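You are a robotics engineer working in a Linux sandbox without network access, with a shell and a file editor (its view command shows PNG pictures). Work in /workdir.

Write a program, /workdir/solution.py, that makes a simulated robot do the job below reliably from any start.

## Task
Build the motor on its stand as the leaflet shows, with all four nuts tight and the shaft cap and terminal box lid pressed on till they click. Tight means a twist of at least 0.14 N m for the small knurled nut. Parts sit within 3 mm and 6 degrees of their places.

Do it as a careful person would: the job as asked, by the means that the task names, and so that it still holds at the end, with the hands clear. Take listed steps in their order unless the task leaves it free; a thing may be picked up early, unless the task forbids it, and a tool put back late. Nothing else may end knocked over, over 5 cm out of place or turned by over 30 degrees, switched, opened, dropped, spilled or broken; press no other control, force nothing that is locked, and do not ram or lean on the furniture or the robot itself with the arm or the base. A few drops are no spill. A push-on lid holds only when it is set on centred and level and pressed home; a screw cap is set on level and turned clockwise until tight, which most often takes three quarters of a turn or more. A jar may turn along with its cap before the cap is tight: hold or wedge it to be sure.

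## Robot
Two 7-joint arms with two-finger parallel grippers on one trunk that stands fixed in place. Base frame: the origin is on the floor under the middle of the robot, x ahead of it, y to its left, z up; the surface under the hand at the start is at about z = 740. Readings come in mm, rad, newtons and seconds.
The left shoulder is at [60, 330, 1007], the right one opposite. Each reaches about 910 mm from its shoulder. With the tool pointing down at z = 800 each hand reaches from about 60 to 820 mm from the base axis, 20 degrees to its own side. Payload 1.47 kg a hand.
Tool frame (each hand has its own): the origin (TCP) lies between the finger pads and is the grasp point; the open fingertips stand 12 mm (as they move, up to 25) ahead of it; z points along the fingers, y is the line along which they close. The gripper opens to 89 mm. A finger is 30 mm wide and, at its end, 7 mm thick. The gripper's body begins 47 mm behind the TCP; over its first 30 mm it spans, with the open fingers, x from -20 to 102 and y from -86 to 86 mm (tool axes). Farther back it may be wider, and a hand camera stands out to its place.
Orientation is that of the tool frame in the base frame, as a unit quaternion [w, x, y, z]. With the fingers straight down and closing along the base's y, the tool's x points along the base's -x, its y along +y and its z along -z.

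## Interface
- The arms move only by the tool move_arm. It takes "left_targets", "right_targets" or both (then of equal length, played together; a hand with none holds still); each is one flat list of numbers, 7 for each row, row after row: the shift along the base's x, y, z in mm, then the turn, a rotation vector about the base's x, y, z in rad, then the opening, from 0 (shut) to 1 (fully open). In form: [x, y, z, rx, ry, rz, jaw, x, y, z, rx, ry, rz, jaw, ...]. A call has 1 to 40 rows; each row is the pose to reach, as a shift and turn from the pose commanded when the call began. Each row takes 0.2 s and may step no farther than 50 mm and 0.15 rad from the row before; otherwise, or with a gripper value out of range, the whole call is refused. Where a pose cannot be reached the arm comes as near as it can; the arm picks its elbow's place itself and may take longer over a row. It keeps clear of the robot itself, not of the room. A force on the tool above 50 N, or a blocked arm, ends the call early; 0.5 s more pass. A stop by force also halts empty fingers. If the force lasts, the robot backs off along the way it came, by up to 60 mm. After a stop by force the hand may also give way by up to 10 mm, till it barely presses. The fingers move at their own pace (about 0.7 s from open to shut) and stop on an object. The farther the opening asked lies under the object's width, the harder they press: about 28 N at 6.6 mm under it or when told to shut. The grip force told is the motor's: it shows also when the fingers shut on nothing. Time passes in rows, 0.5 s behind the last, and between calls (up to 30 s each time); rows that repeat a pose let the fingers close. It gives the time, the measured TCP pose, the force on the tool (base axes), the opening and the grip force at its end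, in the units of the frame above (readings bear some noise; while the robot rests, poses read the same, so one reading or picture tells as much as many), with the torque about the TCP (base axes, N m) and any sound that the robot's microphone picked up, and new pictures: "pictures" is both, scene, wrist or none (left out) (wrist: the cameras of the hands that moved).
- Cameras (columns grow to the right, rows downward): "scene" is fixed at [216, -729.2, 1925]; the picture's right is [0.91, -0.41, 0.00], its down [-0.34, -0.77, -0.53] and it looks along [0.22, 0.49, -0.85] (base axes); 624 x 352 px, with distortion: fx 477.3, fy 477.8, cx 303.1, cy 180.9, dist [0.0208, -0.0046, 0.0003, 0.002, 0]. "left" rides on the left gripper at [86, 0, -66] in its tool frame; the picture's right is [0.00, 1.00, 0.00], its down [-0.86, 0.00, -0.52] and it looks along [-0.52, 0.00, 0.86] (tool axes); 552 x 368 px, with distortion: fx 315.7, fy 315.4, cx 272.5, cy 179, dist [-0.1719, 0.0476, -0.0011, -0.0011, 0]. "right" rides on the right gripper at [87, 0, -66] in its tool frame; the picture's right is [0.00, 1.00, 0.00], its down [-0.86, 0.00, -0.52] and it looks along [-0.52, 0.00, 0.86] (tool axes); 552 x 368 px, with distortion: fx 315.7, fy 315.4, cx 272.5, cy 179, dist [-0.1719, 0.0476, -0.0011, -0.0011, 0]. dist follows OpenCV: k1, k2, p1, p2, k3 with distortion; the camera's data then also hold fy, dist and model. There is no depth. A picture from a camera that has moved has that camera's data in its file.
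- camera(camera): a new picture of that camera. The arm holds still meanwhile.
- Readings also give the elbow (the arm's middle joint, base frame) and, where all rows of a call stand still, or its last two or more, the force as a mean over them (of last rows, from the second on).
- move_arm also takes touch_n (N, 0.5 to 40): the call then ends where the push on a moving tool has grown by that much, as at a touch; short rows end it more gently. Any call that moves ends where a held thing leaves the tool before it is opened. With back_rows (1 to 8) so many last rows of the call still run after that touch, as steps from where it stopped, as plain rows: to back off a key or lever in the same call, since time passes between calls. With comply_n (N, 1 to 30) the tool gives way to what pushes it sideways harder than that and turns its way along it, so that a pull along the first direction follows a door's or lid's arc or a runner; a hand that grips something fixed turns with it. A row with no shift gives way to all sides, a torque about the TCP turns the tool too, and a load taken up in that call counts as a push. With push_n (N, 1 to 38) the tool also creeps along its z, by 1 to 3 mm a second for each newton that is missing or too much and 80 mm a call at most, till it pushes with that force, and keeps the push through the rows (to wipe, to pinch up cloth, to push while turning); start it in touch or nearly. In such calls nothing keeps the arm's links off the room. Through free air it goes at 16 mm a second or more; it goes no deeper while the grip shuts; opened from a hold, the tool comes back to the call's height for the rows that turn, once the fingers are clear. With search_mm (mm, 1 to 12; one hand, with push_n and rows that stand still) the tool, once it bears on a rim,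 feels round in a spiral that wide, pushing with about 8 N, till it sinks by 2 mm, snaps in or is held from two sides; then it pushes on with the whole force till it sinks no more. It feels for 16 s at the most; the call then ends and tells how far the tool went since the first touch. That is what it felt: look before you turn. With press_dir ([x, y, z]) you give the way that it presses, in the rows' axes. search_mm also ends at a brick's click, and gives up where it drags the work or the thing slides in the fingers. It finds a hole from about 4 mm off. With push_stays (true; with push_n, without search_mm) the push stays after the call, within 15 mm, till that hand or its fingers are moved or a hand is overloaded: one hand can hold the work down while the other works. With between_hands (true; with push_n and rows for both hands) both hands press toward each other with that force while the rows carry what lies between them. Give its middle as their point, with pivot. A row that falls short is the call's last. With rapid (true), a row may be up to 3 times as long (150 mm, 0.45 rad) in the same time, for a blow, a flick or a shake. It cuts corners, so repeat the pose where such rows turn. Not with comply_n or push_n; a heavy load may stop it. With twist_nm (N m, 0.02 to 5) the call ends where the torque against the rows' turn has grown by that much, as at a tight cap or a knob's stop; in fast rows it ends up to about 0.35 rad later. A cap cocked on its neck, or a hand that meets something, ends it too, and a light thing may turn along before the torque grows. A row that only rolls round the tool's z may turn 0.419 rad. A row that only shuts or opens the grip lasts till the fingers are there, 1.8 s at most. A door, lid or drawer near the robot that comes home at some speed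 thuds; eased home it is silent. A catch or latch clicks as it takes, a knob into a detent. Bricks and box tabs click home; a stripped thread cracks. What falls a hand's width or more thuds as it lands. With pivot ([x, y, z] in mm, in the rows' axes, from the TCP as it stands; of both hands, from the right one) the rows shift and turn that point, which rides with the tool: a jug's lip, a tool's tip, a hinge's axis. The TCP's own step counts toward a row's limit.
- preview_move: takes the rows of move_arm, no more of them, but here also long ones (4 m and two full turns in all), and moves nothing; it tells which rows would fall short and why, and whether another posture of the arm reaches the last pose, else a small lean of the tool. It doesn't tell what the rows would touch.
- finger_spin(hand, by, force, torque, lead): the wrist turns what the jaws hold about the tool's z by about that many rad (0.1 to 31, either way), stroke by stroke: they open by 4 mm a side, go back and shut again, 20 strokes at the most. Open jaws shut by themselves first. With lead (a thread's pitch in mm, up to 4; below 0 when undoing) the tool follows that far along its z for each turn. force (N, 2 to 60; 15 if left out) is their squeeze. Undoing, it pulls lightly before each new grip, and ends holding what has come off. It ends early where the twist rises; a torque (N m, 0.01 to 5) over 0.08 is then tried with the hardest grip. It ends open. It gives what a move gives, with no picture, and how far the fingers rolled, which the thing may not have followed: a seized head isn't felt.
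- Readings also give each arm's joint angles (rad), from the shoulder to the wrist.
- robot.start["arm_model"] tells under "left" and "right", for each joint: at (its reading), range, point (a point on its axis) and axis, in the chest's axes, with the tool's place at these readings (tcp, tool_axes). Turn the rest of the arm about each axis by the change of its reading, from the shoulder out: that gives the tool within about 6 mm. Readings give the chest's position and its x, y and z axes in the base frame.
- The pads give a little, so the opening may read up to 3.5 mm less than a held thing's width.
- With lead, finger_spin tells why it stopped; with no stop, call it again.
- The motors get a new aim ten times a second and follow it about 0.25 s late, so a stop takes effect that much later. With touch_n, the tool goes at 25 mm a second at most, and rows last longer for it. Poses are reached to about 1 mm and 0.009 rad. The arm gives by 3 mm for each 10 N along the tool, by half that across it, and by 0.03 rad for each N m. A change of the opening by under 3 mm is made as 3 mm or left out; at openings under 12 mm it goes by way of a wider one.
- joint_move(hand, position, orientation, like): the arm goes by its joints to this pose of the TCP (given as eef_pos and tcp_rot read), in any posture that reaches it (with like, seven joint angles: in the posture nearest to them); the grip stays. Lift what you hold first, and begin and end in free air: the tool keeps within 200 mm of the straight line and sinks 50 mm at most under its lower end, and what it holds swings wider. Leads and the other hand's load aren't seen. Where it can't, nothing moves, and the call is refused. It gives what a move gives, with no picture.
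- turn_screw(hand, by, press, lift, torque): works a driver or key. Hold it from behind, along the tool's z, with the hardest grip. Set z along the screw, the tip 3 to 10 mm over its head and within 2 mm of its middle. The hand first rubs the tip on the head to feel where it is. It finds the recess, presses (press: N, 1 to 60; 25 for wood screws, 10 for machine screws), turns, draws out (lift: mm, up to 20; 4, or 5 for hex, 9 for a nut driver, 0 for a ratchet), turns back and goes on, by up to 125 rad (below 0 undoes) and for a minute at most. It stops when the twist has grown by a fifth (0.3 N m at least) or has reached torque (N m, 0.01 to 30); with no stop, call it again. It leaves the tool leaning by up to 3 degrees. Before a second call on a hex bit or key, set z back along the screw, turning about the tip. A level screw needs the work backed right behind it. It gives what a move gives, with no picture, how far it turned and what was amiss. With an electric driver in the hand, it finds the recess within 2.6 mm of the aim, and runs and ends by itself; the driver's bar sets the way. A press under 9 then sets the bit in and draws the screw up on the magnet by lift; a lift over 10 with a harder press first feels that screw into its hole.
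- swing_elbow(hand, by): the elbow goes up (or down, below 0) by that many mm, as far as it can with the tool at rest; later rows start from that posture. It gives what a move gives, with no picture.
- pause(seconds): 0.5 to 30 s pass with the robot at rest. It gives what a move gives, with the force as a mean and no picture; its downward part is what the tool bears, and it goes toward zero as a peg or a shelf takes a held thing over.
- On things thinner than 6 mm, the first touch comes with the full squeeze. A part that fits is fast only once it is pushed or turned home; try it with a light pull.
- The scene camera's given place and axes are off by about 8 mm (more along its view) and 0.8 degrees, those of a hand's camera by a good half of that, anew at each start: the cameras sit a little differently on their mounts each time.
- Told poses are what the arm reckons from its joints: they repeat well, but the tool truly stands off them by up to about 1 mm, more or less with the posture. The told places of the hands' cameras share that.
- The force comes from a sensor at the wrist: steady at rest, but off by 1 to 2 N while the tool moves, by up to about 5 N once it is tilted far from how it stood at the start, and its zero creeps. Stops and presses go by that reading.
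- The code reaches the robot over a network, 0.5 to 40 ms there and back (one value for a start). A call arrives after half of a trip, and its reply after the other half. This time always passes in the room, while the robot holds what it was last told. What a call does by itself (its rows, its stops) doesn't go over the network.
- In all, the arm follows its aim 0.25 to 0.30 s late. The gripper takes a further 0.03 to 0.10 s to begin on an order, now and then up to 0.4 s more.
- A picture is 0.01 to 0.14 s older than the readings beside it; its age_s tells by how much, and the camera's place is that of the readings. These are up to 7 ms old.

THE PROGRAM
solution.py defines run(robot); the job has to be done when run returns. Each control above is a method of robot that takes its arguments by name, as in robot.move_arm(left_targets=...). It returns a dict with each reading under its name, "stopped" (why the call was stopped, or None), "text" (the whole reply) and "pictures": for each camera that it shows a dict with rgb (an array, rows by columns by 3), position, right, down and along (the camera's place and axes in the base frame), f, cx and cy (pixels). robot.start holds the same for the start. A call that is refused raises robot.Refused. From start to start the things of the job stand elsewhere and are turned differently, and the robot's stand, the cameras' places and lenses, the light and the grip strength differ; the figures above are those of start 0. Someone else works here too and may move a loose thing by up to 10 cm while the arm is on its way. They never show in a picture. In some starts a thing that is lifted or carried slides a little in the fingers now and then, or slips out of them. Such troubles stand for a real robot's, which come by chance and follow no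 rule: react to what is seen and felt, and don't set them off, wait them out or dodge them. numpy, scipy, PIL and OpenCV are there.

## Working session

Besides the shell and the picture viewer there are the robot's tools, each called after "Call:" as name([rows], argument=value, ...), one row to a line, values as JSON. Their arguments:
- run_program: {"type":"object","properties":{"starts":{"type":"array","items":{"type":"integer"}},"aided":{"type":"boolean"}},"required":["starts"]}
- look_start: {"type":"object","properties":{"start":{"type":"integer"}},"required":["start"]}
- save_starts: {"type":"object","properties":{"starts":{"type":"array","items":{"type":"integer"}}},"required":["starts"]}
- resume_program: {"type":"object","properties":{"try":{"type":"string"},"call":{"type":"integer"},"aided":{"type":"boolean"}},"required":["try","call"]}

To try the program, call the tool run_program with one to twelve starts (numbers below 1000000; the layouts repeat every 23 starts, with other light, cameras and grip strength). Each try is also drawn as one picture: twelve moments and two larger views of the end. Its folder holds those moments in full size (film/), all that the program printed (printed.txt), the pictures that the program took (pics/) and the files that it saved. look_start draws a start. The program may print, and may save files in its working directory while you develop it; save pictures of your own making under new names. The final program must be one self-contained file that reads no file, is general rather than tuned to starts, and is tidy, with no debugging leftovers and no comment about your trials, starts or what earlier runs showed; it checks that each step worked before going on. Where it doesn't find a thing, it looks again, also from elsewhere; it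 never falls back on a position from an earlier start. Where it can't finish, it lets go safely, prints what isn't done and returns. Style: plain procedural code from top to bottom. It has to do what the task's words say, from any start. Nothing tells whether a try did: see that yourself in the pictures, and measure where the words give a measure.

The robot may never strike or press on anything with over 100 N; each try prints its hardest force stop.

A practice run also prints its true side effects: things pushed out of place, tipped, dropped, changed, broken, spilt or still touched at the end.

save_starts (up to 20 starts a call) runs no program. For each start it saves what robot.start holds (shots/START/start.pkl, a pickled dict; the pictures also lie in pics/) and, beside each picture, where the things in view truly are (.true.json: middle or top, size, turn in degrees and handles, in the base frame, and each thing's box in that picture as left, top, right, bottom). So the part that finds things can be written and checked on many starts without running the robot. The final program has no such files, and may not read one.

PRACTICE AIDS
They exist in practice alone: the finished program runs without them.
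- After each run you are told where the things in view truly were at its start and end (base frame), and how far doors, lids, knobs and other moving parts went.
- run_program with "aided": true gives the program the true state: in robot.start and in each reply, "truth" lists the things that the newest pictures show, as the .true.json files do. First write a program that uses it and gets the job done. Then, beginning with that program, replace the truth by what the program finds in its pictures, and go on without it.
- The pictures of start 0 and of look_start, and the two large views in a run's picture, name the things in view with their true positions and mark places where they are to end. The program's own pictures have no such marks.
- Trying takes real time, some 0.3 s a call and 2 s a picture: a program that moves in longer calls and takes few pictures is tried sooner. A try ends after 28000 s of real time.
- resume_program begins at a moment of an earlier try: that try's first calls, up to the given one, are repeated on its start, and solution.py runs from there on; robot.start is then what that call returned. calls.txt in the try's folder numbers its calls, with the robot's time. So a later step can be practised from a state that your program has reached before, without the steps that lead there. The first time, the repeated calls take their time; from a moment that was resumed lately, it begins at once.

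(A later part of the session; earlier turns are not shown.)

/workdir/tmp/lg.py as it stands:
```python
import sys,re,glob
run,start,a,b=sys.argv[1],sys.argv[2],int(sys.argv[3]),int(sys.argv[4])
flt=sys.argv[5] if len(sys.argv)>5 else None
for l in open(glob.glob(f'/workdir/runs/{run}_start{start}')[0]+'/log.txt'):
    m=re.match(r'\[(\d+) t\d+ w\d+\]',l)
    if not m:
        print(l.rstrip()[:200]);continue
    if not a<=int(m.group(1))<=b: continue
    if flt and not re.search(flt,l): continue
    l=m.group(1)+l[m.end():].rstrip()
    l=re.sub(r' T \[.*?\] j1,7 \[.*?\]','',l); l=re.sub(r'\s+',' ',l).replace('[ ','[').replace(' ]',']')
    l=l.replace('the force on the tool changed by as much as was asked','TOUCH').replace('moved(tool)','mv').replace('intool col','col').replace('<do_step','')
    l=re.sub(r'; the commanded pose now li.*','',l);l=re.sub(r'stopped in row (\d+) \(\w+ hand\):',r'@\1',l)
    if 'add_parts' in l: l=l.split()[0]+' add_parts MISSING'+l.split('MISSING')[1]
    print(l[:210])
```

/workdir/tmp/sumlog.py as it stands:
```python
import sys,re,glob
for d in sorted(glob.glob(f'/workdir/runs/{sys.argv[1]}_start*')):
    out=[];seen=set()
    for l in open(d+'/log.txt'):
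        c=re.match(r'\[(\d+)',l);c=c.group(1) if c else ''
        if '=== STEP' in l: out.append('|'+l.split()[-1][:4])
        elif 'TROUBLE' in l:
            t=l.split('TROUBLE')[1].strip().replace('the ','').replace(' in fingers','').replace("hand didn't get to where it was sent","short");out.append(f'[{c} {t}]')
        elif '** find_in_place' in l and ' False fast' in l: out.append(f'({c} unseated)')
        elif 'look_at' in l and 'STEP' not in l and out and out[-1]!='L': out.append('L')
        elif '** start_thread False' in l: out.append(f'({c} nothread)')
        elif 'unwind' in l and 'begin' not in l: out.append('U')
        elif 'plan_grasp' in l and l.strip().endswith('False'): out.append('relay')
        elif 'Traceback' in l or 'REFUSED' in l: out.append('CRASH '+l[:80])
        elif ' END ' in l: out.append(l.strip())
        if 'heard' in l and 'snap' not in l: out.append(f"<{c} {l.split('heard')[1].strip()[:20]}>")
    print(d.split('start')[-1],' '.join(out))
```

Call:
run_program(starts=[310,311,312,313,314,315,316,317,318,319,320,321], aided=true)

```text
start 310: the simulator could not run this start; take another

start 311: the program ran to its end; ended at 905 s after 320 calls; force stops 1, the hardest at 50 N; side effects: none; picture: runs/032_start311/film.png
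truly, at the start (base frame, mm): motor flange stand middle [700.0, 110.0, 798.0], turned 0.0 degrees; preload washer middle [481.0, 202.0, 759.0], turned -66.0 degrees; ball bearing middle [719.0, 328.0, 744.0], turned -2.0 degrees; fan motor stator middle [633.0, 251.0, 762.0], turned 104.0 degrees; cage rotor middle [791.0, 413.0, 822.0], turned -69.0 degrees; brass spacer middle [489.0, 134.0, 744.0], turned 113.0 degrees; ball bearing middle [528.0, 427.0, 744.0], turned 66.0 degrees; rear end shield middle [576.0, -209.0, 757.0], turned -86.0 degrees; shaft seal middle [644.0, -100.0, 744.0], turned 44.0 degrees; cooling fan middle [768.0, -74.0, 752.0], turned -177.0 degrees; run capacitor middle [741.0, 243.0, 771.0], turned 100.0 degrees; small knurled nut middle [561.0, -40.0, 750.0], turned 108.0 degrees; small knurled nut middle [571.0, 15.0, 750.0], turned 16.0 degrees; small knurled nut middle [496.0, 7.0, 750.0], turned 87.0 degrees; small knurled nut middle [724.0, 5.0, 750.0], turned 6.0 degrees; shaft cap middle [641.0, -48.0, 747.0], turned -34.0 degrees
truly, at the end (base frame, mm): motor flange stand middle [675.0, 110.0, 798.0], turned 0.0 degrees; ball bearing middle [673.0, 110.0, 794.0], turned 44.0 degrees; fan motor stator middle [674.0, 110.0, 814.0], turned 0.0 degrees; cage rotor middle [669.0, 226.0, 768.0], turned -130.0 degrees; brass spacer middle [489.0, 134.0, 744.0], turned 113.0 degrees; ball bearing middle [528.0, 427.0, 744.0], turned 66.0 degrees; rear end shield middle [576.0, -209.0, 757.0], turned -86.0 degrees; shaft seal middle [644.0, -100.0, 744.0], turned 44.0 degrees; cooling fan middle [768.0, -74.0, 752.0], turned -177.0 degrees; run capacitor middle [779.0, 266.0, 755.0], turned 118.0 degrees; small knurled nut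 middle [561.0, -40.0, 750.0], turned 108.0 degrees; small knurled nut middle [571.0, 15.0, 750.0], turned 16.0 degrees; small knurled nut middle [496.0, 7.0, 750.0], turned 87.0 degrees; small knurled nut middle [724.0, 5.0, 750.0], turned 6.0 degrees; shaft cap middle [641.0, -48.0, 747.0], turned -34.0 degrees; terminal box lid middle [505.0, -109.0, 748.0], turned 7.0 degrees
FAILED STEP rotor dev limit wasn't found wasn't found
Not done: rotor, spacer, bearing, shield, nut, nut, nut, nut, seal, fan, cap, lid, capacitor (dev limit wasn't found wasn't found).

start 312: the program ran to its end; ended at 2070 s after 861 calls; force stops 9, the hardest at 70 N; side effects: fm spacer on the floor; picture: runs/032_start312/film.png
truly, at the start (base frame, mm): motor flange stand middle [555.0, -3.0, 798.0], turned -97.0 degrees; preload washer middle [471.0, 194.0, 759.0], turned -69.0 degrees; ball bearing middle [548.0, 145.0, 744.0], turned -58.0 degrees; fan motor stator middle [446.0, 432.0, 762.0], turned 22.0 degrees; cage rotor middle [632.0, 210.0, 822.0], turned -81.0 degrees; brass spacer middle [418.0, -93.0, 744.0], turned -4.0 degrees; ball bearing middle [333.0, 183.0, 744.0], turned -148.0 degrees; rear end shield middle [479.0, -179.0, 757.0], turned 5.0 degrees; shaft seal middle [342.0, -245.0, 744.0], turned 158.0 degrees; cooling fan middle [613.0, -329.0, 752.0], turned -46.0 degrees; run capacitor middle [381.0, 71.0, 771.0], turned 137.0 degrees; small knurled nut middle [704.0, -121.0, 750.0], turned -38.0 degrees; small knurled nut middle [521.0, -456.0, 750.0], turned 2.0 degrees; small knurled nut middle [459.0, -380.0, 750.0], turned 107.0 degrees; small knurled nut middle [500.0, -255.0, 750.0], turned 101.0 degrees; shaft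 cap middle [698.0, -244.0, 747.0], turned -62.0 degrees
truly, at the end (base frame, mm): motor flange stand middle [557.0, -2.0, 798.0], turned -96.0 degrees; fan motor stator middle [558.0, 0.0, 814.0], turned -96.0 degrees; cage rotor middle [558.0, 1.0, 830.0], turned -121.0 degrees; rear end shield middle [558.0, 0.0, 841.0], turned -6.0 degrees; cooling fan middle [558.0, 1.0, 882.0], turned -112.0 degrees; run capacitor middle [564.0, 69.0, 819.0], turned -109.0 degrees; small knurled nut middle [586.0, -35.0, 858.0], turned -36.0 degrees; small knurled nut middle [592.0, 29.0, 858.0], turned -91.0 degrees; small knurled nut middle [522.0, -28.0, 858.0], turned 136.0 degrees; small knurled nut middle [529.0, 35.0, 858.0], turned -109.0 degrees; shaft cap middle [609.0, -28.0, 759.0], turned -48.0 degrees; terminal box lid middle [549.0, -77.0, 818.0], turned -96.0 degrees; short stepped mandrel middle [510.0, 570.0, 793.0], turned -90.0 degrees; washer rest middle [471.0, 194.0, 749.0], turned -69.0 degrees; rotor holder middle [631.0, 210.0, 765.0], turned -81.0 degrees
FAILED STEP spacer the spacer wasn't found
FAILED STEP cap dev limit wasn't found wasn't found

start 313: the program ran to its end; ended at 1828 s after 773 calls; force stops 0; side effects: none; picture: runs/032_start313/film.png
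truly, at the start (base frame, mm): motor flange stand middle [516.0, -54.0, 798.0], turned -101.0 degrees; preload washer middle [345.0, 71.0, 759.0], turned -79.0 degrees; ball bearing middle [349.0, 185.0, 744.0], turned 88.0 degrees; fan motor stator middle [357.0, 355.0, 762.0], turned 177.0 degrees; cage rotor middle [520.0, 215.0, 822.0], turned -118.0 degrees; brass spacer middle [434.0, 343.0, 744.0], turned -109.0 degrees; ball bearing middle [384.0, -64.0, 744.0], turned 35.0 degrees; rear end shield middle [471.0, -257.0, 757.0], turned -154.0 degrees; shaft seal middle [524.0, -367.0, 744.0], turned 47.0 degrees; cooling fan middle [382.0, -412.0, 752.0], turned 45.0 degrees; run capacitor middle [650.0, -140.0, 771.0], turned 153.0 degrees; small knurled nut middle [314.0, -40.0, 750.0], turned -26.0 degrees; small knurled nut middle [604.0, -211.0, 750.0], turned 79.0 degrees; small knurled nut middle [298.0, -202.0, 750.0], turned -13.0 degrees; small knurled nut middle [545.0, -456.0, 750.0], turned -25.0 degrees; shaft cap middle [281.0, -123.0, 747.0], turned 109.0 degrees
truly, at the end (base frame, mm): motor flange stand middle [516.0, -54.0, 798.0], turned -101.0 degrees; preload washer middle [431.0, -35.0, 741.0], turned -131.0 degrees; ball bearing middle [516.0, -52.0, 848.0], turned -11.0 degrees; fan motor stator middle [516.0, -53.0, 814.0], turned 79.0 degrees; cage rotor middle [516.0, -52.0, 829.0], turned -148.0 degrees; rear end shield middle [517.0, -51.0, 841.0], turned -101.0 degrees; shaft seal middle [516.0, -52.0, 863.0], turned 78.0 degrees; cooling fan middle [377.0, -251.0, 752.0], turned 86.0 degrees; run capacitor middle [530.0, 16.0, 819.0], turned -171.0 degrees; small knurled nut middle [491.0, -14.0, 858.0], turned 92.0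 degrees; small knurled nut middle [541.0, -89.0, 858.0], turned -68.0 degrees; small knurled nut middle [355.0, -140.0, 750.0], turned -78.0 degrees; small knurled nut middle [554.0, -27.0, 858.0], turned 179.0 degrees; shaft cap middle [516.0, -52.0, 900.0], turned 99.0 degrees; terminal box lid middle [501.0, -128.0, 818.0], turned -11.0 degrees; short stepped mandrel middle [460.0, 520.0, 793.0], turned -90.0 degrees
FAILED STEP nut the nut wasn't found
FAILED STEP fan dev limit wasn't found wasn't found

start 314: the program ran to its end; ended at 1884 s after 643 calls; force stops 1, the hardest at 54 N; side effects: none; picture: runs/032_start314/film.png
truly, at the start (base frame, mm): motor flange stand middle [587.0, 52.0, 798.0], turned -100.0 degrees; preload washer middle [447.0, 189.0, 759.0], turned -116.0 degrees; ball bearing middle [724.0, 209.0, 744.0], turned 157.0 degrees; fan motor stator middle [563.0, 266.0, 762.0], turned 11.0 degrees; cage rotor middle [731.0, 329.0, 822.0], turned -106.0 degrees; brass spacer middle [464.0, 292.0, 744.0], turned -129.0 degrees; ball bearing middle [447.0, 56.0, 744.0], turned -4.0 degrees; rear end shield middle [655.0, -157.0, 757.0], turned -95.0 degrees; shaft seal middle [469.0, -68.0, 744.0], turned 164.0 degrees; cooling fan middle [627.0, -277.0, 752.0], turned -17.0 degrees; run capacitor middle [575.0, 392.0, 771.0], turned 156.0 degrees; small knurled nut middle [508.0, -161.0, 750.0], turned -14.0 degrees; small knurled nut middle [773.0, -87.0, 750.0], turned 52.0 degrees; small knurled nut middle [535.0, -323.0, 750.0], turned 169.0 degrees; small knurled nut middle [463.0, -174.0, 750.0], turned 98.0 degrees; shaft cap middle [755.0, -181.0, 747.0], turned -17.0 degrees
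truly, at the end (base frame, mm): motor flange stand middle [587.0, 52.0, 798.0], turned -100.0 degrees; fan motor stator middle [588.0, 53.0, 814.0], turned -10.0 degrees; cage rotor middle [698.0, 87.0, 762.0], turned 168.0 degrees; brass spacer middle [464.0, 292.0, 744.0], turned -129.0 degrees; ball bearing middle [534.0, 52.0, 756.0], turned 18.0 degrees; rear end shield middle [655.0, -157.0, 757.0], turned -95.0 degrees; shaft seal middle [469.0, -68.0, 744.0], turned 164.0 degrees; cooling fan middle [627.0, -277.0, 752.0], turned -17.0 degrees; run capacitor middle [575.0, 392.0, 771.0], turned 156.0 degrees; small knurled nut middle [508.0, -161.0, 750.0], turned -14.0 degrees; small knurled nut middle [773.0, -87.0, 750.0], turned 52.0 degrees; small knurled nut middle [535.0, -323.0, 750.0], turned 169.0 degrees; small knurled nut middle [463.0, -174.0, 750.0], turned 98.0 degrees; shaft cap middle [755.0, -181.0, 747.0], turned -17.0 degrees; terminal box lid middle [747.0, 13.0, 748.0], turned -52.0 degrees; washer rest middle [444.0, 200.0, 749.0], turned -106.0 degrees
FAILED STEP rotor the rotor wasn't found
Not done: rotor, spacer, bearing, shield, nut, nut, nut, nut, seal, fan, cap, lid, capacitor (the rotor wasn't found).

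start 315: the program ran to its end; ended at 2083 s after 753 calls; force stops 4, the hardest at 50 N; side effects: fm rotor is still touched; picture: runs/032_start315/film.png
truly, at the start (base frame, mm): motor flange stand middle [607.0, 41.0, 798.0], turned 29.0 degrees; preload washer middle [516.0, 239.0, 759.0], turned -82.0 degrees; ball bearing middle [427.0, 43.0, 744.0], turned -178.0 degrees; fan motor stator middle [619.0, 223.0, 762.0], turned 102.0 degrees; cage rotor middle [786.0, 322.0, 822.0], turned -73.0 degrees; brass spacer middle [414.0, 166.0, 744.0], turned -16.0 degrees; ball bearing middle [598.0, 313.0, 744.0], turned -177.0 degrees; rear end shield middle [819.0, -257.0, 757.0], turned -90.0 degrees; shaft seal middle [399.0, -176.0, 744.0], turned 34.0 degrees; cooling fan middle [641.0, -145.0, 752.0], turned 40.0 degrees; run capacitor middle [412.0, 119.0, 771.0], turned 153.0 degrees; small knurled nut middle [478.0, -192.0, 750.0], turned -130.0 degrees; small knurled nut middle [550.0, -297.0, 750.0], turned 152.0 degrees; small knurled nut middle [492.0, -344.0, 750.0], turned 152.0 degrees; small knurled nut middle [500.0, -102.0, 750.0], turned -2.0 degrees; shaft cap middle [640.0, -299.0, 747.0], turned 9.0 degrees
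truly, at the end (base frame, mm): motor flange stand middle [607.0, 41.0, 798.0], turned 29.0 degrees; preload washer middle [566.0, 121.0, 741.0], turned -64.0 degrees; ball bearing middle [606.0, 40.0, 792.0], turned 150.0 degrees; fan motor stator middle [605.0, 41.0, 814.0], turned 120.0 degrees; cage rotor middle [392.0, 427.0, 990.0], turned 0.0 degrees; brass spacer middle [414.0, 166.0, 744.0], turned -16.0 degrees; ball bearing middle [598.0, 313.0, 744.0], turned -177.0 degrees; rear end shield middle [819.0, -257.0, 757.0], turned -90.0 degrees; shaft seal middle [399.0, -176.0, 744.0], turned 34.0 degrees; cooling fan middle [641.0, -145.0, 752.0], turned 40.0 degrees; run capacitor middle [412.0, 119.0, 771.0], turned 153.0 degrees; small knurled nut middle [478.0, -192.0, 750.0], turned -130.0 degrees; small knurled nut middle [550.0, -297.0, 750.0], turned 152.0 degrees; small knurled nut middle [492.0, -344.0, 750.0], turned 152.0 degrees; small knurled nut middle [500.0, -102.0, 750.0], turned -2.0 degrees; shaft cap middle [640.0, -299.0, 747.0], turned 9.0 degrees
FAILED STEP washer the fingers didn't get hold of the washer
FAILED STEP rotor the rotor can't be put down
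Not done: rotor, spacer, bearing, shield, nut, nut, nut, nut, seal, fan, cap, lid, capacitor (the rotor can't be put down).

start 316: the program ran to its end; ended at 2259 s after 914 calls; force stops 5, the hardest at 50 N; side effects: none; picture: runs/032_start316/film.png
truly, at the start (base frame, mm): motor flange stand middle [631.0, -29.0, 798.0], turned -91.0 degrees; preload washer middle [447.0, 146.0, 759.0], turned -65.0 degrees; ball bearing middle [513.0, -105.0, 744.0], turned -1.0 degrees; fan motor stator middle [613.0, 156.0, 762.0], turned -40.0 degrees; cage rotor middle [649.0, 288.0, 822.0], turned -117.0 degrees; brass spacer middle [464.0, 233.0, 744.0], turned -163.0 degrees; ball bearing middle [812.0, 185.0, 744.0], turned 39.0 degrees; rear end shield middle [837.0, -332.0, 757.0], turned 93.0 degrees; shaft seal middle [727.0, -260.0, 744.0], turned -15.0 degrees; cooling fan middle [553.0, -301.0, 752.0], turned 20.0 degrees; run capacitor middle [612.0, -193.0, 771.0], turned 120.0 degrees; small knurled nut middle [423.0, -365.0, 750.0], turned 93.0 degrees; small knurled nut middle [516.0, 55.0, 750.0], turned -30.0 degrees; small knurled nut middle [429.0, -51.0, 750.0], turned -59.0 degrees; small knurled nut middle [731.0, -332.0, 750.0], turned 46.0 degrees; shaft cap middle [540.0, -207.0, 747.0], turned -92.0 degrees
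truly, at the end (base frame, mm): motor flange stand middle [619.0, -28.0, 798.0], turned -97.0 degrees; preload washer middle [480.0, 22.0, 741.0], turned -56.0 degrees; fan motor stator middle [619.0, -26.0, 814.0], turned -7.0 degrees; rear end shield middle [620.0, -25.0, 841.0], turned 83.0 degrees; cooling fan middle [619.0, -26.0, 881.0], turned 54.0 degrees; run capacitor middle [628.0, 43.0, 819.0], turned -69.0 degrees; small knurled nut middle [655.0, 2.0, 858.0], turned -88.0 degrees; small knurled nut middle [647.0, -62.0, 858.0], turned -19.0 degrees; small knurled nut middle [592.0, 10.0, 858.0], turned 16.0 degrees; small knurled nut middle [583.0, -53.0, 858.0], turned 113.0 degrees; shaft cap middle [517.0, -59.0, 749.0], turned 37.0 degrees; terminal box lid middle [609.0, -103.0, 818.0], turned -8.0 degrees; rotor holder middle [649.0, 288.0, 765.0], turned -117.0 degrees; washer rest middle [447.0, 146.0, 749.0], turned -65.0 degrees
FAILED STEP washer the left hand didn't get to where it was sent
FAILED STEP cap the left hand didn't get to where it was sent

start 317: the program ran to its end; ended at 2060 s after 772 calls; force stops 2, the hardest at 65 N; side effects: none; picture: runs/032_start317/film.png
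truly, at the start (base frame, mm): motor flange stand middle [590.0, 59.0, 798.0], turned 166.0 degrees; preload washer middle [375.0, 280.0, 759.0], turned -92.0 degrees; ball bearing middle [666.0, 191.0, 744.0], turned 19.0 degrees; fan motor stator middle [401.0, 48.0, 762.0], turned 166.0 degrees; cage rotor middle [528.0, 426.0, 822.0], turned -67.0 degrees; brass spacer middle [508.0, 340.0, 744.0], turned -59.0 degrees; ball bearing middle [592.0, 255.0, 744.0], turned -170.0 degrees; rear end shield middle [507.0, -103.0, 757.0], turned 128.0 degrees; shaft seal middle [407.0, -87.0, 744.0], turned 55.0 degrees; cooling fan middle [542.0, -234.0, 752.0], turned -70.0 degrees; run capacitor middle [500.0, 269.0, 771.0], turned 48.0 degrees; small knurled nut middle [379.0, -163.0, 750.0], turned 161.0 degrees; small knurled nut middle [613.0, -139.0, 750.0], turned -107.0 degrees; small knurled nut middle [502.0, -321.0, 750.0], turned 137.0 degrees; small knurled nut middle [445.0, -247.0, 750.0], turned -86.0 degrees; shaft cap middle [461.0, -319.0, 747.0], turned 98.0 degrees
truly, at the end (base frame, mm): motor flange stand middle [590.0, 59.0, 798.0], turned 166.0 degrees; preload washer middle [572.0, 189.0, 741.0], turned -83.0 degrees; fan motor stator middle [593.0, 59.0, 814.0], turned 76.0 degrees; cage rotor middle [554.0, 226.0, 762.0], turned 180.0 degrees; brass spacer middle [508.0, 340.0, 744.0], turned -59.0 degrees; ball bearing middle [594.0, 256.0, 744.0], turned -171.0 degrees; rear end shield middle [506.0, -103.0, 757.0], turned 128.0 degrees; shaft seal middle [407.0, -87.0, 744.0], turned 55.0 degrees; cooling fan middle [542.0, -234.0, 752.0], turned -70.0 degrees; run capacitor middle [500.0, 269.0, 771.0], turned 48.0 degrees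; small knurled nut middle [379.0, -163.0, 750.0], turned 161.0 degrees; small knurled nut middle [613.0, -139.0, 750.0], turned -107.0 degrees; small knurled nut middle [502.0, -321.0, 750.0], turned 137.0 degrees; small knurled nut middle [445.0, -247.0, 750.0], turned -86.0 degrees; shaft cap middle [461.0, -319.0, 747.0], turned 98.0 degrees; terminal box lid middle [726.0, -162.0, 748.0], turned 103.0 degrees
FAILED STEP washer the washer slipped out of the fingers
FAILED STEP rotor dev limit wasn't found wasn't found
Not done: rotor, spacer, bearing, shield, nut, nut, nut, nut, seal, fan, cap, lid, capacitor (dev limit wasn't found wasn't found).

start 318: the program ran to its end; ended at 1065 s after 337 calls; force stops 0; side effects: none; picture: runs/032_start318/film.png
truly, at the start (base frame, mm): motor flange stand middle [633.0, -11.0, 798.0], turned -89.0 degrees; preload washer middle [508.0, 143.0, 759.0], turned -108.0 degrees; ball bearing middle [544.0, 357.0, 744.0], turned 16.0 degrees; fan motor stator middle [549.0, 263.0, 762.0], turned 127.0 degrees; cage rotor middle [674.0, 255.0, 822.0], turned -101.0 degrees; brass spacer middle [604.0, 363.0, 744.0], turned 94.0 degrees; ball bearing middle [427.0, 97.0, 744.0], turned 12.0 degrees; rear end shield middle [570.0, -197.0, 757.0], turned 105.0 degrees; shaft seal middle [524.0, -305.0, 744.0], turned -113.0 degrees; cooling fan middle [649.0, -336.0, 752.0], turned 31.0 degrees; run capacitor middle [766.0, -28.0, 771.0], turned 155.0 degrees; small knurled nut middle [528.0, -105.0, 750.0], turned -127.0 degrees; small knurled nut middle [482.0, -128.0, 750.0], turned -139.0 degrees; small knurled nut middle [524.0, 54.0, 750.0], turned -51.0 degrees; small knurled nut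 middle [487.0, 5.0, 750.0], turned 163.0 degrees; shaft cap middle [475.0, -300.0, 747.0], turned -122.0 degrees
truly, at the end (base frame, mm): motor flange stand middle [633.0, -11.0, 798.0], turned -89.0 degrees; run capacitor middle [766.0, -28.0, 771.0], turned 155.0 degrees; terminal box lid middle [686.0, -182.0, 748.0], turned 19.0 degrees
FAILED STEP rotor the rotor wasn't found
Not done: rotor, spacer, bearing, shield, nut, nut, nut, nut, seal, fan, cap, lid, capacitor (the rotor wasn't found).

start 319: the simulator could not run this start; take another

start 320: the program did not end by itself; ended at 65 s after 35 calls; force stops 0; side effects: none; picture: runs/032_start320/film.png
truly, at the start (base frame, mm): motor flange stand middle [504.0, 80.0, 798.0], turned -180.0 degrees; preload washer middle [361.0, 277.0, 759.0], turned -91.0 degrees; ball bearing middle [339.0, 468.0, 744.0], turned 155.0 degrees; fan motor stator middle [587.0, 239.0, 762.0], turned -82.0 degrees; cage rotor middle [501.0, 424.0, 822.0], turned -118.0 degrees; brass spacer middle [474.0, 306.0, 744.0], turned -33.0 degrees; ball bearing middle [439.0, 193.0, 744.0], turned -64.0 degrees; rear end shield middle [400.0, -93.0, 757.0], turned -89.0 degrees; shaft seal middle [508.0, -245.0, 744.0], turned -162.0 degrees; cooling fan middle [692.0, -224.0, 752.0], turned -74.0 degrees; run capacitor middle [678.0, -2.0, 771.0], turned -142.0 degrees; small knurled nut middle [571.0, -58.0, 750.0], turned 71.0 degrees; small knurled nut middle [330.0, 56.0, 750.0], turned 119.0 degrees; small knurled nut middle [565.0, -330.0, 750.0], turned 5.0 degrees; small knurled nut middle [646.0, -128.0, 750.0], turned -156.0 degrees; shaft cap middle [422.0, -206.0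, 747.0], turned 35.0 degrees
truly, at the end (base frame, mm): motor flange stand middle [504.0, 80.0, 798.0], turned -180.0 degrees; preload washer middle [361.0, 277.0, 759.0], turned -91.0 degrees; ball bearing middle [339.0, 468.0, 744.0], turned 155.0 degrees; fan motor stator middle [587.0, 239.0, 762.0], turned -82.0 degrees; cage rotor middle [501.0, 424.0, 822.0], turned -118.0 degrees; brass spacer middle [474.0, 306.0, 744.0], turned -33.0 degrees; ball bearing middle [439.0, 193.0, 744.0], turned -64.0 degrees; rear end shield middle [400.0, -93.0, 757.0], turned -89.0 degrees; shaft seal middle [508.0, -245.0, 744.0], turned -162.0 degrees; cooling fan middle [692.0, -224.0, 752.0], turned -74.0 degrees; run capacitor middle [678.0, -2.0, 771.0], turned -142.0 degrees; small knurled nut middle [571.0, -58.0, 750.0], turned 71.0 degrees; small knurled nut middle [330.0, 56.0, 750.0], turned 119.0 degrees; small knurled nut middle [565.0, -330.0, 750.0], turned 5.0 degrees; small knurled nut middle [646.0, -128.0, 750.0], turned -156.0 degrees; shaft cap middle [422.0, -206.0, 747.0], turned 35.0 degrees

start 321: the program ran to its end; ended at 2614 s after 1113 calls; force stops 0; side effects: none; picture: runs/032_start321/film.png
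truly, at the start (base frame, mm): motor flange stand middle [569.0, -71.0, 798.0], turned -91.0 degrees; preload washer middle [474.0, 167.0, 759.0], turned -94.0 degrees; ball bearing middle [394.0, 178.0, 744.0], turned 103.0 degrees; fan motor stator middle [371.0, -33.0, 762.0], turned 78.0 degrees; cage rotor middle [658.0, 163.0, 822.0], turned -69.0 degrees; brass spacer middle [375.0, 133.0, 744.0], turned -63.0 degrees; ball bearing middle [491.0, 264.0, 744.0], turned 172.0 degrees; rear end shield middle [420.0, -174.0, 757.0], turned 134.0 degrees; shaft seal middle [561.0, -347.0, 744.0], turned -174.0 degrees; cooling fan middle [720.0, -217.0, 752.0], turned 16.0 degrees; run capacitor middle [695.0, -22.0, 771.0], turned 144.0 degrees; small knurled nut middle [681.0, -477.0, 750.0], turned -67.0 degrees; small knurled nut middle [358.0, 54.0, 750.0], turned -125.0 degrees; small knurled nut middle [389.0, -302.0, 750.0], turned 17.0 degrees; small knurled nut middle [438.0, -428.0, 750.0], turned 36.0 degrees; shaft cap middle [500.0, -474.0, 747.0], turned 31.0 degrees
truly, at the end (base frame, mm): motor flange stand middle [569.0, -71.0, 798.0], turned -91.0 degrees; fan motor stator middle [570.0, -68.0, 814.0], turned 89.0 degrees; rear end shield middle [570.0, -69.0, 841.0], turned 179.0 degrees; cooling fan middle [570.0, -68.0, 882.0], turned 30.0 degrees; run capacitor middle [570.0, 0.0, 820.0], turned 59.0 degrees; small knurled nut middle [602.0, -37.0, 858.0], turned 126.0 degrees; small knurled nut middle [601.0, -101.0, 858.0], turned -177.0 degrees; small knurled nut middle [538.0, -36.0, 858.0], turned -169.0 degrees; small knurled nut middle [537.0, -100.0, 858.0], turned -148.0 degrees; shaft cap middle [570.0, -68.0, 902.0],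 turned 73.0 degrees; terminal box lid middle [553.0, -212.0, 748.0], turned -103.0 degrees; short stepped mandrel middle [560.0, 520.0, 793.0], turned -90.0 degrees; washer rest middle [474.0, 167.0, 749.0], turned -94.0 degrees
FAILED STEP lid dev limit wasn't found wasn't found
FAILED STEP capacitor dev limit wasn't found wasn't found
```

```bash
cd /workdir/tmp; dmesg 2>/dev/null | tail -3; cat ../runs/032_start320/printed.txt | tail -3; tail -2 ../runs/032_start320/log.txt | cut -c1-200; python3 sumlog.py 032 | sed -e "s/\[[0-9]* [a-z]* slipped out of fingers\]/S/g; s/fingers didn't get hold of [a-z]*/miss/g; s/<[0-9]* : thud> //g; s/ U / /g" | cut -c1-1300
```

```text
[32 t63 w106] L travel<travel 22 p [ 564.1  277.7 1033.2] tip 281.1 yaw 28/-10 gap 88.8 0N F [-0.4 -0.1 -0.1] T [0.01, -0.06, 0.0] j1,7 [ 0.7 -2.7] 
[34 t65 w110] L travel<travel 8 p [ 493.1  448.1 1040.2] tip 288.1 yaw 46/-20 gap 88.8 0N F [0.  0.2 0.4] T [-0.02, -0.02, 0.01] j1,7 [ 0.5 -2.8] 
310 
311 |wash |bear [71 drop bearing h83 s186] S |stat [108 drop stator h133 s1] S (113 unseated) |roto [142 drop rotor h70 s117] S [190 miss] [214 miss] [238 miss] [262 miss] [266 left short] [292 miss] [317 miss] [320 t905 w1767] END 3
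312 |wash [45 drop washer h134 s74] S [82 miss] [106 miss] [136 miss] [161 miss] |bear [191 drop bearing h55 s154] S |stat |roto S S <268 : thud | stops so fa> [268 drop rotor h132 s68] S |spac <304 : thud | stops so fa> [304 drop spacer h176 s0] <305 : thud | stops so fa> S (307 unseated) [344 spacer wasn't found] [378 spacer wasn't found] |bear [389 drop bearing h80 s143] S |shie [420 drop shield h34 s138] S |nut |nut |nut S relay |nut [588 drop nut h59 s170] S |seal [640 drop seal h177 s48] S [667 miss] |fan [694 drop fan h34 s230] S |cap <729 : thud | stops so fa> [729 drop cap h177 s25] S relay [759 miss] relay [769 right short] [769 right short] relay relay [775 right short] relay [778 right short] relay [782 right short] relay [785 right short] relay [789 right short] |lid [800 drop lid h48 s154] S |capa [835 drop capacitor h83 s114] S [861 t2070 w3726] END 16
313 |wash [44 drop washer h134 s1] S |bear [59 drop bearing h130 s22] S |stat [97 drop stator h99 s341] S |roto [127 drop rotor h70 s218] S |spac [165 drop spacer h69 s221] S |bear [198 drop bearing h178 s23] S |shie [229 drop shield h41 s173] S [264 miss] relay |nut |nut relay |nut [396 drop nut h122 s91] S relay relay relay relay [443 nut wasn't found] relay relay relay [471 nut wasn't found] |nut relay [490 drop nut h34 s228] S |seal [538 drop seal h34 s185] S |fan [569 drop fan h54 s161] S relay [618 miss] relay [653 miss] relay [686 miss] relay |cap |lid |capa [750 drop capacitor h96 s145] S [773 t1828 w3028] END 16
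314 |wash [44 drop washer h43 s116] S [75 miss] [111 miss] [133 miss] [153 miss] [175 miss] |bear [202 drop bearing h127 s23] S [218 right short] [244 miss] [248 right short] |stat [290 drop stator h72 s216] S |roto [324 drop rotor h70 s136] S U U U [540 rotor wasn't found] [567 miss] [587 right short] [587 right short] [603 right short] [603 right short] [624 right short] [624 right short] [640 rotor wasn't found] [643 t1884 w2700] END 3
315 |wash [43 drop washer h117 s95] S relay [96 miss] [99 left short] relay [122 miss] relay [147 miss] relay [169 miss] S [236 miss] [240 left short] [243 left short] [246 left short] relay [251 right short] relay [277 miss] |bear [291 drop bearing h110 s96] S |stat [334 drop stator h79 s134] S |roto [368 drop rotor h91 s93] S U U [591 miss] [621 miss] [706 rotor doesn't go in] [712 rotor can't be put down] [712 rotor can't be put down] [715 rotor can't be put down] [715 rotor can't be put down] [719 rotor can't be put down] [719 rotor can't be put down] [725 rotor can't be put down] [725 rotor can't be put down] [730 rotor can't be put down] [730 rotor can't be put down] [733 rotor can't be put down] [733 rotor can't be put down] [736 rotor can't be put down] [736 rotor can't be put down] [742 rotor can't be put down] [742 rotor can't be put down] [748 rotor can't be put down] [748 rotor can't be put down] [752 rotor can't be put down] [752 rotor can't be put down] [753 t2083 w2962] END 3
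316 |wash [47 drop washer h133 s24] S [82 miss] [86 left short] [89 left short] [92 left short] [96 right short] [99 right short] [103 right short] [107 left short] [111 right short] [114 right short] [118 left short] [121 left short] |bear [132 drop bearing h132 s75] S [159 miss] relay |stat |roto |spac [250 drop spacer h59 s117] S relay |bear relay [302 drop bearing h35 s203] S |shie relay [337 drop shield h41 s363] S [386 shield wasn't found] relay |nut |nut <482 : thud | stops so fa> [482 drop nut h131 s61] S relay relay |nut [568 drop nut h75 s205] S |nut |seal <664 : thud | stops so fa> [664 drop seal h143 s72] S [689 miss] [714 miss] |fan [743 drop fan h76 s198] S |cap <779 : thud | stops so fa> [779 drop cap h147 s74] S relay relay [812 left short] [813 left short] [813 left short] [814 left short] [814 left short] [815 left short] [815 left short] [816 left short] [816 left short] [817 left short] [817 left short] [818 left short] [818 left short] [819 left short] [819 left short] [820 left short] [820 left short] [821 left short] [821 left short] [822 left short] [822 left short] [823 left short] [823 left short] [824 left short] [824 left short] |lid relay [825 drop cap h114 s135] S relay |capa [879 drop capacitor h70 s139] S [914 t2259 w3670] END 16
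317 |wash [47 drop washer h118 s98] S S [102 miss] [125 miss] S S [195 miss] [218 miss] S S S S S |bear [331 drop bearing h74 s99] S |stat [370 drop stator h131 s71] S relay |roto [428 drop rotor h71 s200] S [542 rotor wasn't found] [563 miss] [691 miss] [716 miss] [741 miss] [744 left short] [769 miss] [772 t2060 w2886] END 3
318 |wash [46 drop washer h44 s163] S |bear [81 drop bearing h61 s96] S |stat [125 drop stator h99 s118] S |roto [161 drop rotor h71 s97] S [276 rotor wasn't found] [334 rotor wasn't found] [337 t1065 w1874] END 3
319 
320 
321 |wash [46 drop washer h50 s157] S S S S S S [190 miss] S S S |bear [287 drop bearing h54 s126] S |stat |roto |spac relay |bear [389 drop bearing h102 s123] S |shie [421 drop shield h131 s93] S |nut relay [457 drop nut h34 s208] S relay relay relay |nut |nut |nut |seal |fan [656 drop fan h141 s98] S |cap |lid [704 drop lid h90 s78] S (709 unseated) [729 miss] relay [746 miss] relay [768 miss] relay [788 miss] relay [805 miss] relay [831 miss] relay [851 miss] |capa [862 drop capacitor h143 s69] S (865 unseated) relay relay relay [981 capacitor doesn't go in] (1064 unseated) (1079 unseated) (1094 unseated) (1110 unseated) [1113 t2614 w4580] END 16
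```

```bash
cd /workdir/tmp; python3 lg.py 032 318 161 340 'EXAMINE|TROUBLE|plan_grasp|identify' | cut -c1-200 | head -24; echo; python3 lg.py 032 311 142 270 'EXAMINE|TROUBLE|plan_grasp|identify|grasp<|close_on|draw_clear' | cut -c1-200 | head -40
```

```text
161 INJECT TROUBLE drop rotor h71 s97
162 !! set_in TROUBLE the rotor slipped out of the fingers
173 EXAMINE rotor spot [542.6 -28. 740.] q 0.39 10s top -79 mid [547.6 -45.6 760.3] mv [19.3 52.4 -17.4] z 20.3 lean 90.0 yaw -79.4 at [534.1 26.2] TRUE-est [0.4 0.6] z -2 tilt 90 yaw -169.0
180 EXAMINE rotor spot [568.6 -88. 740.] q 0.37 11s top -79 mid [547.1 -45.2 760.3] mv [65.6 101.8 -9.] z 20.3 lean 90.0 yaw -79.4 at [533.7 26.5] TRUE-est [0.9 0.2] z -2 tilt 90 yaw -169.0
187 EXAMINE rotor spot [346.6 -30. 740.] q 0.10 10s top -179 mid [346.4 -87.7 760.3] mv [-61.7 -64.1 -31.4] z 20.3 lean 90.0 yaw -179.1 at [419.4 -86.5] TRUE-est [201.6 42.7] z -2 tilt 90 yaw -169.0
194 EXAMINE rotor spot [674.6 16. 788.] q 0.20 10s top 150 mid [662.9 -27.6 842.5] mv [65.5 -70.8 -24.9] z 83.7 lean 75.1 yaw 147.2 at [724. -62.8] TRUE-est [-114.9 -17.4] z -2 tilt 90 yaw -169.0
237 EXAMINE rotor spot [542. -28. 740.] q 0.38 10s top -79 mid [547.4 -45.5 760.3] mv [19. 52.5 -17.3] z 20.3 lean 90.0 yaw -79.3 at [533.9 26.2] TRUE-est [0.6 0.5] z -2 tilt 90 yaw -169.0
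243 EXAMINE rotor spot [844. -140. 740.] q 0.30 10s top 1 mid [889. -106.3 760.3] mv [10.6 -43.1 -17.3] z 20.3 lean 90.0 yaw 0.6 at [816. -107.1] TRUE-est [-341. 61.3] z -2 tilt 90 yaw -169.0
249 EXAMINE rotor spot [844. -68. 740.] q 0.42 11s top -93 mid [900.9 -83.1 760.3] mv [82.2 -22.1 16.] z 20.3 lean 90.0 yaw -93.4 at [905.2 -10.2] TRUE-est [-352.9 38.1] z -2 tilt 90 yaw -169.0
256 EXAMINE rotor spot [568. -86. 740.] q 0.40 11s top -79 mid [547.1 -46.2 760.3] mv [63.6 99.5 -9.7] z 20.3 lean 90.0 yaw -79.5 at [533.8 25.6] TRUE-est [0.9 1.2] z -2 tilt 90 yaw -169.0
256 ** plan_grasp rotor [905.2 -10.2 760.3] -> right -93 -60 True
259 identify rotor q 0.32 col 1.00 mv [-55.6 -5.6 -56.1] z 0.0 lean 0.0 yaw 0.0 at [895.2 -86.1] TRUE-est [-347.2 41.1] z -2 tilt 90 yaw -169.0
259 ** plan_grasp rotor [895.2 -86.1 740.] -> right -330 20 True
262 identify rotor q 0.42 col 1.00 mv [-24.8 87.1 -12.6] z 20.3 lean 90.0 yaw -74.1 at [868.6 -1.1] TRUE-est [-340.6 26.3] z -2 tilt 90 yaw -169.0
262 ** plan_grasp rotor [868.6 -1.1 760.3] -> right -254 30 True
264 identify rotor q 0.27 col 0.61 mv [-4.6 -25.7 2.6] z 20.3 lean 90.0 yaw -92.4 at [892. 10.9] TRUE-est [-340.8 17.] z -2 tilt 90 yaw -169.0
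264 ** plan_grasp rotor [892. 10.9 760.3] -> right -92 -60 True
267 identify rotor q 0.24 col 0.68 mv [-6.7 -14.4 -11.5] z 20.3 lean 90.0 yaw -82.2 at [877. -1.8] TRUE-est [-338.9 29.1] z -2 tilt 90 yaw -169.0
267 ** plan_grasp rotor [877. -1.8 760.3] -> right -262 30 True
270 identify rotor q 0.28 col 0.64 mv [-7.4 -21.1 4.4] z 20.3 lean 90.0 yaw -97.4 at [896.8 9.6] TRUE-est [-339.3 17.8] z -2 tilt 90 yaw -169.0
270 ** plan_grasp rotor [896.8 9.6 760.3] -> right -97 -60 True
273 identify rotor q 0.22 col 0.60 mv [-7.8 -20.7 -13.5] z 20.3 lean 90.0 yaw -82.6 at [874.2 -3.2] TRUE-est [-335.6 30.6] z -2 tilt 90 yaw -169.0
273 ** plan_grasp rotor [874.2 -3.2 760.3] -> right -263 30 True
276 identify rotor q 0.30 col 0.83 mv [90.2 55.9 -52.7] z 20.3 lean 90.0 yaw 45.9 at [831.8 -113.8] TRUE-est [-334.6 16.4] z -2 tilt 90 yaw -169.0

142 INJECT TROUBLE drop rotor h70 s117
143 !! set_in TROUBLE the rotor slipped out of the fingers
153 EXAMINE rotor spot [672.4 241.5 740.] q 0.44 10s top -101 mid [669.2 223.4 768.6] mv [-32.7 38.1 -13.6] z 7.5 lean 73.3 yaw -162.9 at [682. 292.1] TRUE-est [-0.2 1.6] z -18 tilt 72 yaw -128.0
159 EXAMINE rotor spot [778.4 263.5 740.] q 0.14 10s top -106 mid [762.8 247. 760.3] mv [-40.1 -26.2 -31.9] z 20.3 lean 90.0 yaw -105.8 at [782.6 317.2] TRUE-est [-93.8 -22.] z -18 tilt 72 yaw -128.0
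165 EXAMINE rotor spot [864.4 61.5 740.] q 0.33 10s top 78 mid [906.8 80.4 760.3] mv [57.1 24. 9.6] z 20.3 lean 90.0 yaw 78.1 at [891.7 8.9] TRUE-est [-237.8 144.6] z -18 tilt 72 yaw -128.0
172 EXAMINE rotor spot [664.4 175.5 740.] q 0.47 10s top -101 mid [669.1 223.3 768.5] mv [-63.9 97.2 -17.8] z 6.5 lean 72.5 yaw -137.1 at [681.8 291.7] TRUE-est [-0.1 1.7] z -18 tilt 72 yaw -128.0
172 ** plan_grasp rotor [681.8 291.7 746.5] -> left 259 -20.0 True
174 L grasp<bring 1 p [658.7 172.9 850.8] tip 85.8 yaw 259/-20 gap 18.1 0N F [-0.2 0.2 -0.5]
177 L grasp<bring 1 p [658.9 173. 819.3] tip 54.3 yaw 259/-20 gap 18.1 0N F [-1.7 1.1 0.7] @1 TOUCH
178 L grasp<bring 2 p [659.2 173. 819.4] tip 54.4 yaw 259/-20 gap 18.1 0N F [-0.4 1. 0.]
190 EXAMINE rotor spot [669.1 223.3 739.2] q 0.44 10s top -101 mid [669.4 223.3 768.3] mv [-43.9 52.7 -16.3] z 7.3 lean 73.2 yaw -32.0 at [682.7 291.9] TRUE-est [-0.4 1.7] z -18 tilt 72 yaw -128.0
190 !! grasp TROUBLE the fingers didn't get hold of the rotor
192 ** plan_grasp rotor [682.7 291.9 747.3] -> left 259 -20.0 True
194 L grasp<bring 1 p [659.1 173.3 848.8] tip 83.8 yaw 259/-20 gap 18.4 0N F [-0.1 0.6 -0.2]
196 L grasp<bring 1 p [659.9 173.5 819.2] tip 54.2 yaw 259/-20 gap 18.4 0N F [0.1 1.1 0.6] @1 TOUCH
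197 L grasp<bring 2 p [659.7 173.3 819.2] tip 54.2 yaw 259/-20 gap 18.4 0N F [0.7 2.5 0.]
201 L draw_clear<grasp 1 p [659.2 169.7 839.4] tip 75.1 yaw 75/-30 gap 0.0 22N F [-0.3 0.8 -0.2] @1 TOUCH
202 L draw_clear<grasp 1 p [659.2 169.4 839.5] tip 75.2 yaw 75/-30 gap 0.0 23N F [-1.7 0.9 2.3]
203 L draw_clear<grasp 8 p [667.2 198.6 837.4] tip 73.1 yaw 75/-30 gap 0.0 23N F [-0.2 0.2 -0.9]
204 L rise<draw_clear 5 p [667.2 198.2 887.6] tip 123.3 yaw 75/-30 gap 0.0 23N F [-0.3 0.6 -1.]
204 ** draw_clear
214 EXAMINE rotor spot [669.4 223.3 739.3] q 0.45 9s top -101 mid [669.4 223.3 768.4] mv [-43.6 52.8 -15.8] z 7.1 lean 73.1 yaw -32.6 at [682.6 291.9] TRUE-est [-0.4 1.7] z -18 tilt 72 yaw -128.0
214 !! grasp TROUBLE the fingers didn't get hold of the rotor
216 ** plan_grasp rotor [682.6 291.9 747.1] -> left 79 20.0 True
219 L grasp<bring 1 p [658.8 173.3 849.6] tip 84.6 yaw 79/20 gap 18.4 0N F [-0.3 0.5 -0.6]
221 L grasp<bring 1 p [659.4 172.5 820.1] tip 55.1 yaw 79/20 gap 18.4 0N F [-0.9 0.7 0.6] @1 TOUCH
222 L grasp<bring 2 p [659.4 172.3 820.2] tip 55.2 yaw 79/20 gap 18.4 0N F [0.4 3.1 0.4]
225 L draw_clear<grasp 1 p [658.7 168.7 840.] tip 75.7 yaw 75/-30 gap 0.0 21N F [-0.8 0.6 -0.3] @1 TOUCH
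226 L draw_clear<grasp 1 p [658.8 168.5 840.1] tip 75.8 yaw 75/-30 gap 0.0 20N F [-1.8 0.9 2.6]
227 L draw_clear<grasp 8 p [667. 197.4 837.8] tip 73.5 yaw 75/-30 gap 0.0 21N F [-0.1 0.2 -0.6]
228 L rise<draw_clear 5 p [666.9 197.2 888.3] tip 124.0 yaw 75/-30 gap 0.0 21N F [0.1 0.5 -0.7]
228 ** draw_clear
238 EXAMINE rotor spot [669.4 223.3 739.3] q 0.44 11s top -101 mid [669.1 223.2 768.6] mv [-43. 52.9 -15.3] z 6.7 lean 72.6 yaw -98.4 at [681.9 291.6] TRUE-est [-0.1 1.8] z -18 tilt 72 yaw -128.0
238 !! grasp TROUBLE the fingers didn't get hold of the rotor
240 ** plan_grasp rotor [681.9 291.6 746.7] -> left 249 -50.0 True
242 L grasp<bring 1 p [655.8 167.4 852.1] tip 87.1 yaw 249/-50 gap 18.4 0N F [0.1 0.7 -0.2]
244 L grasp<bring 2 p [655.6 165.6 839.1] tip 74.1 yaw 249/-50 gap 18.4 0N F [-1. 2.4 2.] @1 TOUCH
245 L grasp<bring 2 p [655.7 165.6 839.2] tip 74.2 yaw 249/-50 gap 18.4 0N F [0. 3. 2.6]
249 L draw_clear<grasp 1 p [656.3 169.2 839.9] tip 75.6 yaw 90/-30 gap 0.0 22N F [-0.4 1.3 0.1] @1 TOUCH
250 L draw_clear<grasp 1 p [656.5 168.7 840.1] tip 75.8 yaw 90/-30 gap 0.0 23N F [-1.8 0.9 2.6]
```

```bash
cd /workdir/tmp; python3 lg.py 032 316 55 93 'EXAMINE|TROUBLE|plan_grasp|identify|grasp<|close_on|draw_clear|travel<app|travel<travel.*@|free_h' | cut -c1-230; echo;  python3 lg.py 032 316 785 815 'EXAMINE|TROUBLE|plan_|identify|grasp<|close_on|draw_clear|travel<|set_down' | cut -c1-230 | tail -22
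```

```text
61 EXAMINE washer spot [560.1 -20.3 740.] q 0.70 5s top 179 mid [560.3 -20.3 748.7] mv [0.7 0.2 -7.9] z 7.9 lean 28.9 yaw 157.7 at [560.8 -20.3] TRUE-est [-0.3 0.3] z -2 tilt 34 yaw -71.0
61 ** plan_grasp washer [560.8 -20.3 747.9] -> left -1 20.0 True
64 L grasp<bring 1 p [554.1 -19.9 813.] tip 49.0 yaw -1/20 gap 38.4 0N F [0.3 -0.1 -0.9]
66 L grasp<bring 1 p [552.9 -20.6 773.4] tip 9.4 yaw -1/20 gap 38.4 0N F [0.3 -0.3 -0.8] @1 TOUCH
67 L grasp<bring 2 p [552.8 -20.5 773.3] tip 9.3 yaw -1/20 gap 38.4 0N F [0. -0.6 -0.3]
82 EXAMINE washer spot [560.3 -20.3 740.9] q 0.30 4s top 0 mid [577.1 -36.8 741.9] mv [-18.6 -14. -3.4] z 0.9 lean 0.0 yaw 0.0 at [577.1 -36.8] TRUE-est [-97.1 58.8] z 0 tilt 0 yaw -56.0
82 !! grasp TROUBLE the fingers didn't get hold of the washer
83 R open_fingers<free_hands 2 p [572. -25.7 891.2] tip 139.1 yaw -208/-10 gap 88.8 0N F [-0.3 -0.3 0.4]
84 R rise<free_hands 5 p [571.9 -26.3 940.5] tip 188.4 yaw -208/-10 gap 88.8 0N F [-0.2 -0.1 0.4]
84 ** free_hands
84 ** plan_grasp washer [577.1 -36.8 740.9] -> left 15 -8 True
86 !! approach TROUBLE the left hand didn't get to where it was sent
87 L open_fingers<free_hands 2 p [569.5 -39.5 814.8] tip 55.9 yaw 15/-8 gap 68.5 0N F [-0.7 0.8 0.3] stops so far: 1, the hardest at 50 N
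88 L rise<free_hands 5 p [569.5 -39.1 864.7] tip 105.8 yaw 15/-8 gap 68.5 0N F [-0.6 0.6 0.1] stops so far: 1, the hardest at 50 N
88 ** free_hands
88 ** plan_grasp washer [577.1 -36.8 740.9] -> left -15 -8 True
89 !! approach TROUBLE the left hand didn't get to where it was sent
90 L open_fingers<free_hands 2 p [567.9 -39.6 809.4] tip 50.4 yaw -15/-8 gap 68.0 0N F [-1.9 -2.6 0.6] stops so far: 2, the hardest at 50 N
91 L rise<free_hands 5 p [569.9 -37. 859.9] tip 101.1 yaw -15/-8 gap 68.9 0N F [-0.6 0.8 -0.1] stops so far: 2, the hardest at 50 N
91 ** free_hands
91 ** plan_grasp washer [577.1 -36.8 740.9] -> left 45 -8 True
92 !! approach TROUBLE the left hand didn't get to where it was sent
93 L open_fingers<free_hands 2 p [576.4 -59.1 815.5] tip 59.3 yaw 44/-7 gap 77.7 0N F [-2.3 2.4 1.9] stops so far: 2, the hardest at 50 N

804 L travel<travel 26 p [462.9 -109.2 955.6] tip 194.9 yaw 96/-56 gap 60.5 0N F [1.7 0.4 -1.2] stops so far: 5, the hardest at 50 N
805 L travel<travel 5 p [467.5 -150.5 816.1] tip 55.4 yaw 90/-60 gap 60.5 0N F [1.6 0.8 -1.1] stops so far: 5, the hardest at 50 N
806 identify cap q 0.57 col 1.00 mv [0.3 -2.8 0.5] z 9.0 lean 90.0 yaw 89.8 at [470.7 -168.1] TRUE-est [-0.8 -0.4] z -4 tilt 90 yaw 0.0
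807 L grasp<bring 1 p [467.7 -150.8 816.1] tip 51.3 yaw 90/-60 gap 28.3 0N F [1.9 0.7 -1.1] stops so far: 5, the hardest at 50 N
809 L grasp<bring 1 p [471.4 -147.9 767.2] tip 2.4 yaw 90/-60 gap 28.3 0N F [2.1 0.9 -1.1] stops so far: 5, the hardest at 50 N
810 L close_on<grasp 2 p [471.3 -147.8 767.6] tip 2.6 yaw 90/-60 gap 17.6 28N F [1.8 0.7 -0.4] stops so far: 5, the hardest at 50 N
811 ** plan_set_down [464. -84. 740.] tilt 0 yaw 90
812 L travel<travel 17 p [468.7 -118. 806.7] tip 41.7 yaw 90/-2 gap 17.6 28N F [0.5 -1.1 0.5] left hand out of reach, approached as far as the arm can: row 11 (row 11: joint 1 at its end (1 is at the shoulder);
812 !! set_down TROUBLE the left hand didn't get to where it was sent
812 ** plan_set_down [464. -84. 740.] tilt 0 yaw 90
813 L travel<travel 8 p [468. -118.7 806.5] tip 41.5 yaw 90/-2 gap 17.6 27N F [0.3 -0.9 0.2] left hand out of reach, approached as far as the arm can: row 2 (row 2: joint 1 at its end (1 is at the shoulder); sh
813 !! set_down TROUBLE the left hand didn't get to where it was sent
813 !! free_hands TROUBLE the left hand didn't get to where it was sent
813 ** plan_set_down [464. -84. 740.] tilt 0 yaw 90
814 L travel<travel 8 p [468.1 -118.7 806.5] tip 41.5 yaw 90/-2 gap 17.6 28N F [0.6 -0.8 0.3] left hand out of reach, approached as far as the arm can: row 2 (row 2: joint 1 at its end (1 is at the shoulder); s
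814 !! set_down TROUBLE the left hand didn't get to where it was sent
814 !! free_hands TROUBLE the left hand didn't get to where it was sent
814 ** plan_set_down [464. -84. 740.] tilt 0 yaw 90
815 L travel<travel 8 p [468. -118.7 806.6] tip 41.6 yaw 90/-2 gap 17.6 28N F [0.6 -0.8 0.4] left hand out of reach, approached as far as the arm can: row 2 (row 2: joint 1 at its end (1 is at the shoulder); sh
815 !! set_down TROUBLE the left hand didn't get to where it was sent
815 !! free_hands TROUBLE the left hand didn't get to where it was sent
815 ** plan_set_down [464. -84. 740.] tilt 0 yaw 90
```

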